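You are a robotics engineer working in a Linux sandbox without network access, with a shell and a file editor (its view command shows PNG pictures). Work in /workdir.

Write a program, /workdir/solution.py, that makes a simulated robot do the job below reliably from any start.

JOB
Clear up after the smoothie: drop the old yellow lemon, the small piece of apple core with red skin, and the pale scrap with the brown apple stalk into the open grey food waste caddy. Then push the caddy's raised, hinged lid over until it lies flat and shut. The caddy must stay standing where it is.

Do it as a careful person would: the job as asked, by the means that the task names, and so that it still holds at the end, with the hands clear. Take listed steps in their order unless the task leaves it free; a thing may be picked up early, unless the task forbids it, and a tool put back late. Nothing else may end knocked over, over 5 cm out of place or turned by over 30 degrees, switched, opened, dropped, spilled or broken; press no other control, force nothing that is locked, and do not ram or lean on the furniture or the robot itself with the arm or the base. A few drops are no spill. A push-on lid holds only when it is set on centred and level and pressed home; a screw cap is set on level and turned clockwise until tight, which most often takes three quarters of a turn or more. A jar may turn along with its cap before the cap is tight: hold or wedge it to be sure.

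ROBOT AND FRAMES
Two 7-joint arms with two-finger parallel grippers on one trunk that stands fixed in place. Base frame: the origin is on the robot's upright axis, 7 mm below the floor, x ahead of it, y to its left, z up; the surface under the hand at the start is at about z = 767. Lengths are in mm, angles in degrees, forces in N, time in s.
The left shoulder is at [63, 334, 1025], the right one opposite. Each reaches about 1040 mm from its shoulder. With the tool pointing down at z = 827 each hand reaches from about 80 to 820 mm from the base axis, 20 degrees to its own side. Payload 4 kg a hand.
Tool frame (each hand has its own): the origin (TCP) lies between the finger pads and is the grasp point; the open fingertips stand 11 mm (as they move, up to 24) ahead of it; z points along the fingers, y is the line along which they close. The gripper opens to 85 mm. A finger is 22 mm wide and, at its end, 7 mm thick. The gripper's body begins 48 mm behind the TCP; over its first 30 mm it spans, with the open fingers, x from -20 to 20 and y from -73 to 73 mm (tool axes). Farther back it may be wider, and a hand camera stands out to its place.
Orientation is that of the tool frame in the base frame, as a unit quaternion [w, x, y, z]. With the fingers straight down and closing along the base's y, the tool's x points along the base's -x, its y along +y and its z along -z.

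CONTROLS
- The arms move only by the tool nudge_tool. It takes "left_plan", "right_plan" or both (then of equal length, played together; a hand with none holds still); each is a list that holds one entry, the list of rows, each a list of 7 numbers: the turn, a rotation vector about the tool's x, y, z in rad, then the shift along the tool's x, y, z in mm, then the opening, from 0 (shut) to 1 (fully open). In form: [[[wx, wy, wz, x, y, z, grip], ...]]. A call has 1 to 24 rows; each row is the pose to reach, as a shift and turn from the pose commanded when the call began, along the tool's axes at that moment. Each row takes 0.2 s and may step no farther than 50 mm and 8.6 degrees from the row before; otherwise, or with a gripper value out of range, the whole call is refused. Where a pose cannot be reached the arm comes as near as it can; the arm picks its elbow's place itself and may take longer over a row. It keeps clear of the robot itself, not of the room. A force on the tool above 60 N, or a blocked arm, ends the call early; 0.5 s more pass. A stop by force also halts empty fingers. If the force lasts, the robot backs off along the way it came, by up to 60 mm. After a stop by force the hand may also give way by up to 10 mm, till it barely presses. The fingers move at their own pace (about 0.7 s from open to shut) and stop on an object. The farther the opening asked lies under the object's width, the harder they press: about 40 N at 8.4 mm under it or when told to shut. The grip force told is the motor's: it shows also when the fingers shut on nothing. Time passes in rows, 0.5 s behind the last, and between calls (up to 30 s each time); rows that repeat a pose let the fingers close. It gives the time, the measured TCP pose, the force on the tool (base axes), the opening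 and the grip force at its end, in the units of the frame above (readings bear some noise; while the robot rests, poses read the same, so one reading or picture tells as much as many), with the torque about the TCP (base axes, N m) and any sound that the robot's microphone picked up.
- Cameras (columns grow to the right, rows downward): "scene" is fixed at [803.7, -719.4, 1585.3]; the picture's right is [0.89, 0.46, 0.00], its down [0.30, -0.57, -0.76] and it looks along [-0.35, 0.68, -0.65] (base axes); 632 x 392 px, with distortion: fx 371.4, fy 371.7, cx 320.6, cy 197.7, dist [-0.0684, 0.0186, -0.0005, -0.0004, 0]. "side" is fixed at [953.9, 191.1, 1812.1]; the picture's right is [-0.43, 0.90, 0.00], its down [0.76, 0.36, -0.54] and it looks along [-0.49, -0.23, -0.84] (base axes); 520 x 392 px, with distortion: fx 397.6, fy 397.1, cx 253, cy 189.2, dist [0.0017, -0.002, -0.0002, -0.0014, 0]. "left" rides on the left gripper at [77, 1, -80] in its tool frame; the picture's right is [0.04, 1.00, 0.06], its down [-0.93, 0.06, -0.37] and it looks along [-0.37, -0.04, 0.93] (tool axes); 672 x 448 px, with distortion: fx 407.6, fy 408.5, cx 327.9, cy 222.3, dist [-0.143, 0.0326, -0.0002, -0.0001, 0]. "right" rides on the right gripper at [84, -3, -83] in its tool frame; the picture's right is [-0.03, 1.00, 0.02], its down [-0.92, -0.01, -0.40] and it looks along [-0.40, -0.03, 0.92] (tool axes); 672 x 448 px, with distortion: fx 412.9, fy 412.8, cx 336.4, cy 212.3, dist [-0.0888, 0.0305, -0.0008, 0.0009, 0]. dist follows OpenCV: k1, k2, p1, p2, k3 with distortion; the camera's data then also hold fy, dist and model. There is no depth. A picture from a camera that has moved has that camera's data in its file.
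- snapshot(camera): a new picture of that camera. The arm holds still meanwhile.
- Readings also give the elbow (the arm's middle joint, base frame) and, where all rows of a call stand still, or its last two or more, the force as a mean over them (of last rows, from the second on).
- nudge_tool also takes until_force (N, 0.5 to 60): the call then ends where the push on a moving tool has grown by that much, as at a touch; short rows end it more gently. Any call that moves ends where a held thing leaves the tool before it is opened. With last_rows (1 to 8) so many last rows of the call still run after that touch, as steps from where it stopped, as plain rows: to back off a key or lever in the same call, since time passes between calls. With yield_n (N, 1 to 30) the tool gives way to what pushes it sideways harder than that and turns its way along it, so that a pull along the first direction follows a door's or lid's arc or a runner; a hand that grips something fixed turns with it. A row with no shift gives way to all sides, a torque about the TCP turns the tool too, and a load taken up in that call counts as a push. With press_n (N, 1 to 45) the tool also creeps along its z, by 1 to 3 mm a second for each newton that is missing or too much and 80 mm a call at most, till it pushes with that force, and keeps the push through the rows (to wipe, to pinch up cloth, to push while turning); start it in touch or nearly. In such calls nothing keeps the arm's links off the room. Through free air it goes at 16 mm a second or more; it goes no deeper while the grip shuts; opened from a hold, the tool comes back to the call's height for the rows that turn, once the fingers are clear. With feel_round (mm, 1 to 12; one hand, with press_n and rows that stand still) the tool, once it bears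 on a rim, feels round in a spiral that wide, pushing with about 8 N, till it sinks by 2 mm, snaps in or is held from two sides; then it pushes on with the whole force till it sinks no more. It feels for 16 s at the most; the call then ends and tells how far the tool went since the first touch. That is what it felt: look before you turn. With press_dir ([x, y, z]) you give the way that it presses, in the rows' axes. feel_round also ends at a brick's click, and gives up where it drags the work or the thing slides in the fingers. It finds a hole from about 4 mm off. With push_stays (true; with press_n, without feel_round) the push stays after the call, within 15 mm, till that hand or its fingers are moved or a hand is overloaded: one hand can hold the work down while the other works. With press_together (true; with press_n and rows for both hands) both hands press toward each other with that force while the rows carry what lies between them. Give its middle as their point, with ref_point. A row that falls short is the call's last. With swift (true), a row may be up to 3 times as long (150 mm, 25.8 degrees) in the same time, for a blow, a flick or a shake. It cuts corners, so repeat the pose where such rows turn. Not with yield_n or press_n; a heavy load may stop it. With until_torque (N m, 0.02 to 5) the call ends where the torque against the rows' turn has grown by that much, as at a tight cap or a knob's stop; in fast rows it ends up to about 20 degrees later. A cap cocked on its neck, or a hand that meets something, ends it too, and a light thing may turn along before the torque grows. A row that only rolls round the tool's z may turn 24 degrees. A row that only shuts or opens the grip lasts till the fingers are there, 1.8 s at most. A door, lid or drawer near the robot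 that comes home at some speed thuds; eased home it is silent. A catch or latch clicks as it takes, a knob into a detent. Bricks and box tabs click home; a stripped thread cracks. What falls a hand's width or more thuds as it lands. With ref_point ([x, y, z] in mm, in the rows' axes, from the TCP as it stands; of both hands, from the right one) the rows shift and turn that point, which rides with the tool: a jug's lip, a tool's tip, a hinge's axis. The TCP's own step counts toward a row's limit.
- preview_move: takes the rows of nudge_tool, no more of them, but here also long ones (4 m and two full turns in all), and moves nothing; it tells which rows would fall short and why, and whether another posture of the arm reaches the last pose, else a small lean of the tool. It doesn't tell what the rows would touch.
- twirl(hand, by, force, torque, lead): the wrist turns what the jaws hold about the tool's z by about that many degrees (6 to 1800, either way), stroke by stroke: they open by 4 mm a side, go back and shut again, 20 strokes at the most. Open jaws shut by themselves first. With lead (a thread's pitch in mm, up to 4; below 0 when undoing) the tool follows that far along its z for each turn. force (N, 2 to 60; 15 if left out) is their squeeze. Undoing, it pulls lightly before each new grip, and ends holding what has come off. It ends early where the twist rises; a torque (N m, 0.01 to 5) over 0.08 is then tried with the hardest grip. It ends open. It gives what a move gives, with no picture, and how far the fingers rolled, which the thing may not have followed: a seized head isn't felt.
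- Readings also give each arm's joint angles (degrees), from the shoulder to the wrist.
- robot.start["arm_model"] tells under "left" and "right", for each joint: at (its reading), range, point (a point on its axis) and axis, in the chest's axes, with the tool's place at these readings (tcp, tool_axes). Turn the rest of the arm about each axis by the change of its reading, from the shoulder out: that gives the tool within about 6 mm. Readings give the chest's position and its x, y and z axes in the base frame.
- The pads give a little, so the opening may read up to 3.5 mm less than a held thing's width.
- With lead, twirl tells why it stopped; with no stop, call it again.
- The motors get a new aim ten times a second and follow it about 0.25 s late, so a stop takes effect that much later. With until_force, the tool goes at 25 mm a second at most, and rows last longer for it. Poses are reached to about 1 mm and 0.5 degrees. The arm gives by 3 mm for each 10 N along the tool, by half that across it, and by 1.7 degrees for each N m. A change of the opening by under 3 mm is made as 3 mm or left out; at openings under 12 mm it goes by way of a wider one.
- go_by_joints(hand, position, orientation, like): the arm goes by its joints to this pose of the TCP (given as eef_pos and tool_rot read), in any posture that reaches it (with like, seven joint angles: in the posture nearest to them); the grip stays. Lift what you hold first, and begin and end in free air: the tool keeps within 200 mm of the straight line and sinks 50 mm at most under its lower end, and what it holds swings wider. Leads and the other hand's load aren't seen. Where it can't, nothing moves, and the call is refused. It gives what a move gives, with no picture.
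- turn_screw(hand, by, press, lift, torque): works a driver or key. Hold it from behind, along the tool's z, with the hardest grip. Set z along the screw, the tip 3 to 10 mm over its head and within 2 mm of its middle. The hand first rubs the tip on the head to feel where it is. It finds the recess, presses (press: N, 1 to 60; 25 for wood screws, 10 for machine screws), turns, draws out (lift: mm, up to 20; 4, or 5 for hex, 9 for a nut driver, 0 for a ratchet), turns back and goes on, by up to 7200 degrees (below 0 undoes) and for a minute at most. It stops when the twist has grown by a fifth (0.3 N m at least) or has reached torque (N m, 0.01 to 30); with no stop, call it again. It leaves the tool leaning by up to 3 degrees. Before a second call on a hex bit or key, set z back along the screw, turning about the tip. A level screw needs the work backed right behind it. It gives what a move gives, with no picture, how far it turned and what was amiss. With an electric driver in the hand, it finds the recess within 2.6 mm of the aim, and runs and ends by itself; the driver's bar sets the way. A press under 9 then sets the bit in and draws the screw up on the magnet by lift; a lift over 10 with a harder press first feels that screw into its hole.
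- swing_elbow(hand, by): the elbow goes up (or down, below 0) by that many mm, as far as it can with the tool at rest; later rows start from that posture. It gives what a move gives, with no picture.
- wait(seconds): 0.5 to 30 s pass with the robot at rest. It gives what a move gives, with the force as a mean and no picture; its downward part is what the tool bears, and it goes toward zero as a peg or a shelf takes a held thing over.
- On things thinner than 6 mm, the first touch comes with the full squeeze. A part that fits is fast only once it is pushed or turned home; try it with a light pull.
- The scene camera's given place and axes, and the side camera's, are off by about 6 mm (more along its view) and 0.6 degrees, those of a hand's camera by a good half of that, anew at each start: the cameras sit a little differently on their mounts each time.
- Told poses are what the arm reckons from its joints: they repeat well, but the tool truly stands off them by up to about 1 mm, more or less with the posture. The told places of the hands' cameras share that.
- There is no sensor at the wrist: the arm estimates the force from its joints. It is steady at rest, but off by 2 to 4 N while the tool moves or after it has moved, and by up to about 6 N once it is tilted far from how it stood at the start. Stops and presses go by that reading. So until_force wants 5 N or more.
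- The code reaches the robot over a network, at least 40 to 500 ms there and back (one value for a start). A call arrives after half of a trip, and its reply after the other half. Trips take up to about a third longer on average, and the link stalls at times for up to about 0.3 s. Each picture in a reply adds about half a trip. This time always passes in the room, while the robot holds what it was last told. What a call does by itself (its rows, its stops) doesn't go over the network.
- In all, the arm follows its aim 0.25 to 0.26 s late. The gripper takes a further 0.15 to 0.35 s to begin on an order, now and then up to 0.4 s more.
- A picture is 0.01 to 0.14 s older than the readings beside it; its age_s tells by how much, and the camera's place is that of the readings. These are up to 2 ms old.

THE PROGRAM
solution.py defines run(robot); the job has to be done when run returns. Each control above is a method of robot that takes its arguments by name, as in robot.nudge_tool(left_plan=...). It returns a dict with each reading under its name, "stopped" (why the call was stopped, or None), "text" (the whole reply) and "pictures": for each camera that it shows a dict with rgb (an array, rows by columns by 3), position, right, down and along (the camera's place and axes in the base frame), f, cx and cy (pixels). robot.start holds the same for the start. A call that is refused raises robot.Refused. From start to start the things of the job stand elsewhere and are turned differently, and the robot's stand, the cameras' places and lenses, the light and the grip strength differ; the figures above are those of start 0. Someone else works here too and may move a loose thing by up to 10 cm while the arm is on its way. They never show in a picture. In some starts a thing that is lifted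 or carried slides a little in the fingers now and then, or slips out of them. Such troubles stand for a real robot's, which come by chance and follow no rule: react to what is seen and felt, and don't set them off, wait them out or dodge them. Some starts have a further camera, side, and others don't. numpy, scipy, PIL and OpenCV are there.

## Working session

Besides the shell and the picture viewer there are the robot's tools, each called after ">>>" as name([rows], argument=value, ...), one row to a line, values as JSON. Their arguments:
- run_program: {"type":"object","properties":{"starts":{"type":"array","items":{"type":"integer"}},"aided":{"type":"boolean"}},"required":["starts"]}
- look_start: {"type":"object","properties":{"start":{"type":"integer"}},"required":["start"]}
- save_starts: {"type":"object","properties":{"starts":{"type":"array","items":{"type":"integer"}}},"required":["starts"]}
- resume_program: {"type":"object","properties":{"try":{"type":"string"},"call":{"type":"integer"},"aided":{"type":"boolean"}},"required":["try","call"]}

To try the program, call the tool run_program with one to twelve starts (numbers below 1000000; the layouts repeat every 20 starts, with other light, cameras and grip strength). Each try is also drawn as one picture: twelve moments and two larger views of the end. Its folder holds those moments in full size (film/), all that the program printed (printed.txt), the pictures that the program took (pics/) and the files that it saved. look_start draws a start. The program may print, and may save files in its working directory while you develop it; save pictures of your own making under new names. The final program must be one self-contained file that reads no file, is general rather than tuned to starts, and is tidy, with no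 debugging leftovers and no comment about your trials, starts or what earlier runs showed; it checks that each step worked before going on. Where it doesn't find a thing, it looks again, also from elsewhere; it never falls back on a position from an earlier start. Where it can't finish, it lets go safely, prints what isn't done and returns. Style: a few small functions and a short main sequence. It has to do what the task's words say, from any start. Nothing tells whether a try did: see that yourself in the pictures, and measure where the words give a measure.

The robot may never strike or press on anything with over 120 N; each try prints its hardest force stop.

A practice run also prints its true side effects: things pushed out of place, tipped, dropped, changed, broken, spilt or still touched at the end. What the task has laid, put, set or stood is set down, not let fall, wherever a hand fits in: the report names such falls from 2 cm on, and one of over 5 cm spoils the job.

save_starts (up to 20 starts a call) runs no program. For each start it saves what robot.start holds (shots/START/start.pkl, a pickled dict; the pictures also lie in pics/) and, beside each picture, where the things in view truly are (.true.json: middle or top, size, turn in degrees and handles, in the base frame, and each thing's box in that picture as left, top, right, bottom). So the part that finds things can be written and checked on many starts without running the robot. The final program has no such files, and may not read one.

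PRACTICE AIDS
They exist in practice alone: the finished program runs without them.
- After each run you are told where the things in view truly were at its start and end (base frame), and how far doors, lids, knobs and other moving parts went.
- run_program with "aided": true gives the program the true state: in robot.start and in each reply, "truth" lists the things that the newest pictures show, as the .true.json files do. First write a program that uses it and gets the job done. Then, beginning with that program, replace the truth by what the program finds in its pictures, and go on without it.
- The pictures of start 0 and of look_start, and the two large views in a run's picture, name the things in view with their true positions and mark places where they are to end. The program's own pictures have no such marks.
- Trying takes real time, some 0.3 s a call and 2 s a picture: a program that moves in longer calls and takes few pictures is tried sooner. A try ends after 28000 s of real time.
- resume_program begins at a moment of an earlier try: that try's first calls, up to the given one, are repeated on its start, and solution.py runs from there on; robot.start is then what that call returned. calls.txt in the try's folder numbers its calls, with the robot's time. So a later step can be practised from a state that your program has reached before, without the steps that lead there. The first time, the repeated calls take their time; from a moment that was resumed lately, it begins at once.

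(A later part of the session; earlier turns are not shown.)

>>> run_program(starts=[312,313,314,315,316,317,318,319,323,324,325,326])

```text
start 312: the program ran to its end; ended at 497 s after 227 calls; force stops 0; side effects: none; picture: runs/055_start312/film.png
truly, at the start (base frame, mm): apple core scrap middle [701.0, 65.0, 782.0], turned -159.0 degrees; apple stalk scrap middle [609.0, 58.0, 780.0], turned -4.0 degrees; lemon middle [516.0, -2.0, 797.0], turned 41.0 degrees; food waste caddy lid middle [618.0, -452.0, 1066.0], turned to 85.0 degrees (shut 0.0, open 108.0); apple piece middle [572.0, 244.0, 934.0], turned 129.0 degrees; apple piece middle [588.0, 292.0, 942.0], turned -91.0 degrees; apple piece middle [605.0, 253.0, 945.0], turned 55.0 degrees; tall blender cup middle [587.0, 268.0, 888.0], turned 168.0 degrees; apple piece middle [582.0, 461.0, 783.0], turned -58.0 degrees; apple piece middle [621.0, 445.0, 783.0], turned 32.0 degrees; apple piece middle [598.0, 501.0, 783.0], turned -148.0 degrees; white saucer middle [610.0, 473.0, 777.0], turned -91.0 degrees
truly, at the end (base frame, mm): apple core scrap middle [662.0, -427.0, 775.0], turned 72.0 degrees; apple stalk scrap middle [604.0, -369.0, 776.0], turned 156.0 degrees; lemon middle [582.0, -303.0, 799.0], turned 22.0 degrees; food waste caddy lid middle [635.0, -356.0, 972.0], turned to -0.0 degrees (shut 0.0, open 108.0)
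truly, parts that move: food waste caddy lid turns from 0 (shut) to 108 (open) degrees: 85 at the start, -0 to 85 on the way, -0 at the end; food waste caddy handle turns from -94 (shut) to 94 (open) degrees: -94 at the start, -94 to -94 on the way, -94 at the end; steel tall-cup rotor turns from 0 (shut) to 360 (open) degrees: -0 at the start, -0 to -0 on the way, -0 at the end

start 313: the program ran to its end; ended at 557 s after 236 calls; force stops 0; side effects: none; picture: runs/055_start313/film.png
truly, at the start (base frame, mm): apple core scrap middle [826.0, 308.0, 775.0], turned 5.0 degrees; apple stalk scrap middle [777.0, 210.0, 773.0], turned -44.0 degrees; lemon middle [389.0, 195.0, 790.0], turned -35.0 degrees; food waste caddy lid middle [505.0, -187.0, 1069.0], turned to 85.0 degrees (shut 0.0, open 108.0); apple piece middle [500.0, 442.0, 928.0], turned 129.0 degrees; apple piece middle [494.0, 463.0, 932.0], turned -87.0 degrees; raspberry middle [515.0, 440.0, 931.0], turned 175.0 degrees; food waste caddy handle middle [504.0, -187.0, 927.0], turned to -94.0 degrees (shut -94.0, open 94.0); tall blender cup middle [516.0, 465.0, 882.0], turned 168.0 degrees; food waste caddy middle [596.0, -146.0, 863.0], turned 114.0 degrees; glass mug middle [665.0, -402.0, 818.0], turned -91.0 degrees
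truly, at the end (base frame, mm): apple core scrap middle [669.0, -152.0, 769.0], turned 43.0 degrees; apple stalk scrap middle [667.0, -179.0, 769.0], turned 8.0 degrees; lemon middle [584.0, -184.0, 794.0], turned -51.0 degrees; food waste caddy lid middle [596.0, -145.0, 972.0], turned to -0.0 degrees (shut 0.0, open 108.0); apple piece middle [494.0, 463.0, 932.0], turned -87.0 degrees; apple piece middle [517.0, 489.0, 935.0], turned -91.0 degrees; apple piece middle [534.0, 450.0, 938.0], turned 54.0 degrees; apple piece middle [500.0, 442.0, 928.0], turned 129.0 degrees; raspberry middle [515.0, 440.0, 931.0], turned 175.0 degrees; apple piece middle [536.0, 468.0, 931.0], turned -91.0 degrees; raspberry middle [521.0, 458.0, 925.0], turned -84.0 degrees; raspberry middle [516.0, 475.0, 918.0], turned 55.0 degrees; apple piece middle [493.0, 478.0, 910.0], turned -89.0 degrees; raspberry middle [508.0, 460.0, 914.0], turned 40.0 degrees
truly, parts that move: food waste caddy lid turns from 0 (shut) to 108 (open) degrees: 85 at the start, -0 to 85 on the way, -0 at the end; food waste caddy handle turns from -94 (shut) to 94 (open) degrees: -94 at the start, -94 to -94 on the way, -94 at the end; steel tall-cup rotor turns from 0 (shut) to 360 (open) degrees: -0 at the start, -0 to -0 on the way, -0 at the end

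start 314: the program ran to its end; ended at 527 s after 249 calls; force stops 0; side effects: none; picture: runs/055_start314/film.png
truly, at the start (base frame, mm): apple core scrap middle [807.0, 204.0, 766.0], turned -126.0 degrees; apple stalk scrap middle [900.0, 24.0, 764.0], turned 83.0 degrees; lemon middle [629.0, 50.0, 783.0], turned -90.0 degrees; food waste caddy lid middle [670.0, -166.0, 1037.0], turned to 85.0 degrees (shut 0.0, open 108.0)
truly, at the end (base frame, mm): apple core scrap middle [571.0, -222.0, 760.0], turned 65.0 degrees; apple stalk scrap middle [633.0, -285.0, 766.0], turned -17.0 degrees; lemon middle [656.0, -233.0, 787.0], turned 121.0 degrees; food waste caddy lid middle [620.0, -243.0, 947.0], turned to -0.0 degrees (shut 0.0, open 108.0)
truly, parts that move: food waste caddy lid turns from 0 (shut) to 108 (open) degrees: 85 at the start, -0 to 85 on the way, -0 at the end; food waste caddy handle turns from -94 (shut) to 94 (open) degrees: -94 at the start, -94 to -94 on the way, -94 at the end; steel tall-cup rotor turns from 0 (shut) to 360 (open) degrees: 0 at the start, 0 to 0 on the way, -0 at the end

start 315: the program ran to its end; ended at 735 s after 332 calls; force stops 0; side effects: none; picture: runs/055_start315/film.png
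truly, at the start (base frame, mm): apple core scrap middle [744.0, 355.0, 780.0], turned 56.0 degrees; apple stalk scrap middle [802.0, 214.0, 777.0], turned 27.0 degrees; lemon middle [442.0, 407.0, 794.0], turned -45.0 degrees; food waste caddy lid middle [490.0, -143.0, 1037.0], turned to 85.0 degrees (shut 0.0, open 108.0); food waste caddy handle middle [489.0, -142.0, 912.0], turned to -94.0 degrees (shut -94.0, open 94.0); food waste caddy middle [544.0, -212.0, 855.0], turned 38.0 degrees
truly, at the end (base frame, mm): apple core scrap middle [597.0, -227.0, 777.0], turned -91.0 degrees; apple stalk scrap middle [514.0, -260.0, 773.0], turned 103.0 degrees; lemon middle [547.0, -181.0, 797.0], turned 94.0 degrees; food waste caddy lid middle [544.0, -213.0, 952.0], turned to -0.0 degrees (shut 0.0, open 108.0)
truly, parts that move: food waste caddy lid turns from 0 (shut) to 108 (open) degrees: 85 at the start, -0 to 85 on the way, -0 at the end; food waste caddy handle turns from -94 (shut) to 94 (open) degrees: -94 at the start, -94 to -94 on the way, -94 at the end

start 316: the program ran to its end; ended at 647 s after 284 calls; force stops 0; side effects: none; picture: runs/055_start316/film.png
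truly, at the start (base frame, mm): apple core scrap middle [864.0, -133.0, 775.0], turned -133.0 degrees; apple stalk scrap middle [856.0, 66.0, 773.0], turned 41.0 degrees; lemon middle [523.0, -17.0, 788.0], turned 172.0 degrees; food waste caddy lid middle [369.0, -347.0, 1053.0], turned to 85.0 degrees (shut 0.0, open 108.0); food waste caddy handle middle [368.0, -347.0, 918.0], turned to -94.0 degrees (shut -94.0, open 94.0)
truly, at the end (base frame, mm): apple core scrap middle [428.0, -307.0, 768.0], turned -45.0 degrees; apple stalk scrap middle [479.0, -393.0, 769.0], turned -70.0 degrees; lemon middle [476.0, -280.0, 792.0], turned 101.0 degrees; food waste caddy lid middle [461.0, -321.0, 961.0], turned to -0.0 degrees (shut 0.0, open 108.0)
truly, parts that move: food waste caddy lid turns from 0 (shut) to 108 (open) degrees: 85 at the start, -0 to 85 on the way, -0 at the end; food waste caddy handle turns from -94 (shut) to 94 (open) degrees: -94 at the start, -94 to -94 on the way, -94 at the end; steel tall-cup rotor turns from 0 (shut) to 360 (open) degrees: -0 at the start, -0 to -0 on the way, -0 at the end
Trying again, as the fingers got no good hold of the apple stalk scrap.

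start 317: the program ran to its end; ended at 516 s after 236 calls; force stops 0; side effects: none; picture: runs/055_start317/film.png
truly, at the start (base frame, mm): apple core scrap middle [885.0, 88.0, 775.0], turned -26.0 degrees; caddy top [501.0, -448.0, 765.0], turned -58.0 degrees; apple stalk scrap middle [868.0, 25.0, 773.0], turned 84.0 degrees; lemon middle [432.0, 105.0, 791.0], turned -169.0 degrees; food waste caddy lid middle [576.0, -401.0, 1034.0], turned to 85.0 degrees (shut 0.0, open 108.0); food waste caddy handle middle [577.0, -401.0, 908.0], turned to -94.0 degrees (shut -94.0, open 94.0); food waste caddy middle [501.0, -448.0, 851.0], turned -58.0 degrees
truly, at the end (base frame, mm): apple core scrap middle [539.0, -467.0, 772.0], turned 104.0 degrees; apple stalk scrap middle [514.0, -419.0, 769.0], turned -99.0 degrees; lemon middle [484.0, -502.0, 792.0], turned 115.0 degrees; food waste caddy lid middle [499.0, -449.0, 948.0], turned to -0.0 degrees (shut 0.0, open 108.0)
truly, parts that move: food waste caddy lid turns from 0 (shut) to 108 (open) degrees: 85 at the start, -0 to 85.2 on the way, -0 at the end; food waste caddy handle turns from -94 (shut) to 94 (open) degrees: -94 at the start, -94 to -94 on the way, -94 at the end; steel tall-cup rotor turns from 0 (shut) to 360 (open) degrees: -0 at the start, -0 to -0 on the way, -0 at the end

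start 318: the program ran to its end; ended at 685 s after 321 calls; force stops 0; side effects: none; picture: runs/055_start318/film.png
truly, at the start (base frame, mm): apple core scrap middle [946.0, 130.0, 775.0], turned 94.0 degrees; caddy top [742.0, -283.0, 765.0], turned -70.0 degrees; apple stalk scrap middle [842.0, 193.0, 773.0], turned -128.0 degrees; lemon middle [462.0, 223.0, 790.0], turned -169.0 degrees; food waste caddy lid middle [827.0, -252.0, 1040.0], turned to 85.0 degrees (shut 0.0, open 108.0)
truly, at the end (base frame, mm): apple core scrap middle [808.0, -321.0, 768.0], turned 44.0 degrees; apple stalk scrap middle [780.0, -331.0, 770.0], turned 161.0 degrees; lemon middle [738.0, -270.0, 794.0], turned 150.0 degrees; food waste caddy lid middle [741.0, -284.0, 952.0], turned to -0.0 degrees (shut 0.0, open 108.0)
truly, parts that move: food waste caddy lid turns from 0 (shut) to 108 (open) degrees: 85 at the start, -0 to 85 on the way, -0 at the end; food waste caddy handle turns from -94 (shut) to 94 (open) degrees: -94 at the start, -94 to -94 on the way, -94 at the end; steel tall-cup rotor turns from 0 (shut) to 360 (open) degrees: -0 at the start, -0 to -0 on the way, -0 at the end

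start 319: the program ran to its end; ended at 511 s after 229 calls; force stops 0; side effects: none; picture: runs/055_start319/film.png
truly, at the start (base frame, mm): apple core scrap middle [693.0, 169.0, 763.0], turned -26.0 degrees; apple stalk scrap middle [848.0, 191.0, 762.0], turned -102.0 degrees; lemon middle [401.0, 368.0, 777.0], turned 107.0 degrees; food waste caddy lid middle [702.0, -197.0, 1030.0], turned to 85.0 degrees (shut 0.0, open 108.0)
truly, at the end (base frame, mm): apple core scrap middle [632.0, -207.0, 757.0], turned 95.0 degrees; apple stalk scrap middle [577.0, -286.0, 759.0], turned 21.0 degrees; lemon middle [664.0, -237.0, 781.0], turned 122.0 degrees; food waste caddy lid middle [620.0, -236.0, 942.0], turned to -0.0 degrees (shut 0.0, open 108.0)
truly, parts that move: food waste caddy lid turns from 0 (shut) to 108 (open) degrees: 85 at the start, -0 to 85 on the way, -0 at the end; food waste caddy handle turns from -94 (shut) to 94 (open) degrees: -94 at the start, -94 to -94 on the way, -94 at the end; steel tall-cup rotor turns from 0 (shut) to 360 (open) degrees: -0 at the start, -0 to -0 on the way, -0 at the end

start 323: the program ran to its end; ended at 487 s after 231 calls; force stops 0; side effects: none; picture: runs/055_start323/film.png
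truly, at the start (base frame, mm): apple core scrap middle [660.0, 281.0, 764.0], turned 80.0 degrees; caddy top [517.0, -237.0, 755.0], turned -76.0 degrees; apple stalk scrap middle [722.0, 288.0, 762.0], turned -79.0 degrees; lemon middle [528.0, -33.0, 778.0], turned 53.0 degrees; food waste caddy lid middle [610.0, -215.0, 1043.0], turned to 85.0 degrees (shut 0.0, open 108.0)
truly, at the end (base frame, mm): apple core scrap middle [562.0, -256.0, 758.0], turned -157.0 degrees; apple stalk scrap middle [594.0, -262.0, 758.0], turned -2.0 degrees; lemon middle [496.0, -220.0, 782.0], turned 177.0 degrees; food waste caddy lid middle [516.0, -237.0, 951.0], turned to -0.0 degrees (shut 0.0, open 108.0)
truly, parts that move: food waste caddy lid turns from 0 (shut) to 108 (open) degrees: 85 at the start, -0 to 85 on the way, -0 at the end; food waste caddy handle turns from -94 (shut) to 94 (open) degrees: -94 at the start, -94 to -94 on the way, -94 at the end

start 324: the program ran to its end; ended at 632 s after 293 calls; force stops 0; side effects: none; picture: runs/055_start324/film.png
truly, at the start (base frame, mm): apple core scrap middle [698.0, 408.0, 780.0], turned 39.0 degrees; apple stalk scrap middle [612.0, 209.0, 779.0], turned 32.0 degrees; lemon middle [292.0, 309.0, 796.0], turned -109.0 degrees; food waste caddy lid middle [485.0, -123.0, 1048.0], turned to 85.0 degrees (shut 0.0, open 108.0); food waste caddy handle middle [485.0, -122.0, 918.0], turned to -94.0 degrees (shut -94.0, open 94.0)
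truly, at the end (base frame, mm): apple core scrap middle [482.0, -192.0, 774.0], turned 164.0 degrees; apple stalk scrap middle [528.0, -168.0, 775.0], turned -53.0 degrees; lemon middle [579.0, -153.0, 800.0], turned 109.0 degrees; food waste caddy lid middle [562.0, -173.0, 960.0], turned to -0.0 degrees (shut 0.0, open 108.0); apple piece middle [533.0, 482.0, 941.0], turned -85.0 degrees; apple piece middle [512.0, 452.0, 938.0], turned -80.0 degrees; apple piece middle [554.0, 445.0, 944.0], turned 61.0 degrees; apple piece middle [522.0, 432.0, 933.0], turned 136.0 degrees; raspberry middle [536.0, 432.0, 937.0], turned -179.0 degrees; apple piece middle [554.0, 463.0, 937.0], turned -85.0 degrees; raspberry middle [540.0, 451.0, 930.0], turned -77.0 degrees; raspberry middle [533.0, 467.0, 924.0], turned 62.0 degrees
truly, parts that move: food waste caddy lid turns from 0 (shut) to 108 (open) degrees: 85 at the start, -0 to 85 on the way, -0 at the end; food waste caddy handle turns from -94 (shut) to 94 (open) degrees: -94 at the start, -94 to -94 on the way, -94 at the end; steel tall-cup rotor turns from 0 (shut) to 360 (open) degrees: -0 at the start, -0 to -0 on the way, -0 at the end

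start 325: the program ran to its end; ended at 609 s after 289 calls; force stops 0; side effects: none; picture: runs/055_start325/film.png
truly, at the start (base frame, mm): apple core scrap middle [967.0, 180.0, 770.0], turned 29.0 degrees; caddy top [440.0, 4.0, 761.0], turned -95.0 degrees; apple stalk scrap middle [856.0, 275.0, 768.0], turned -75.0 degrees; lemon middle [540.0, 205.0, 787.0], turned 46.0 degrees; food waste caddy lid middle [536.0, -5.0, 1054.0], turned to 85.0 degrees (shut 0.0, open 108.0); food waste caddy handle middle [537.0, -5.0, 916.0], turned to -94.0 degrees (shut -94.0, open 94.0); food waste caddy middle [440.0, 4.0, 854.0], turned -95.0 degrees
truly, at the end (base frame, mm): apple core scrap middle [458.0, -30.0, 764.0], turned -153.0 degrees; apple stalk scrap middle [475.0, -25.0, 765.0], turned -52.0 degrees; lemon middle [386.0, -43.0, 790.0], turned 81.0 degrees; food waste caddy lid middle [439.0, 3.0, 960.0], turned to -0.0 degrees (shut 0.0, open 108.0)
truly, parts that move: food waste caddy lid turns from 0 (shut) to 108 (open) degrees: 85 at the start, -0 to 85 on the way, -0 at the end; food waste caddy handle turns from -94 (shut) to 94 (open) degrees: -94 at the start, -94 to -94 on the way, -94 at the end; steel tall-cup rotor turns from 0 (shut) to 360 (open) degrees: -0 at the start, -0 to -0 on the way, -0 at the end
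Trying again, as the apple core scrap slipped out of the fingers.

start 326: the program ran to its end; ended at 703 s after 286 calls; force stops 0; side effects: none; picture: runs/055_start326/film.png
truly, at the start (base frame, mm): apple core scrap middle [905.0, 43.0, 765.0], turned -128.0 degrees; caddy top [626.0, -340.0, 755.0], turned -19.0 degrees; apple stalk scrap middle [977.0, 121.0, 762.0], turned -76.0 degrees; lemon middle [540.0, -145.0, 778.0], turned -132.0 degrees; food waste caddy lid middle [657.0, -248.0, 1051.0], turned to 85.0 degrees (shut 0.0, open 108.0)
truly, at the end (base frame, mm): apple core scrap middle [710.0, -340.0, 758.0], turned 136.0 degrees; apple stalk scrap middle [654.0, -371.0, 760.0], turned -128.0 degrees; lemon middle [616.0, -343.0, 782.0], turned 86.0 degrees; food waste caddy lid middle [626.0, -341.0, 956.0], turned to -0.0 degrees (shut 0.0, open 108.0)
truly, parts that move: food waste caddy lid turns from 0 (shut) to 108 (open) degrees: 85 at the start, -0 to 85 on the way, -0 at the end; food waste caddy handle turns from -94 (shut) to 94 (open) degrees: -94 at the start, -94 to -94 on the way, -94 at the end
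```

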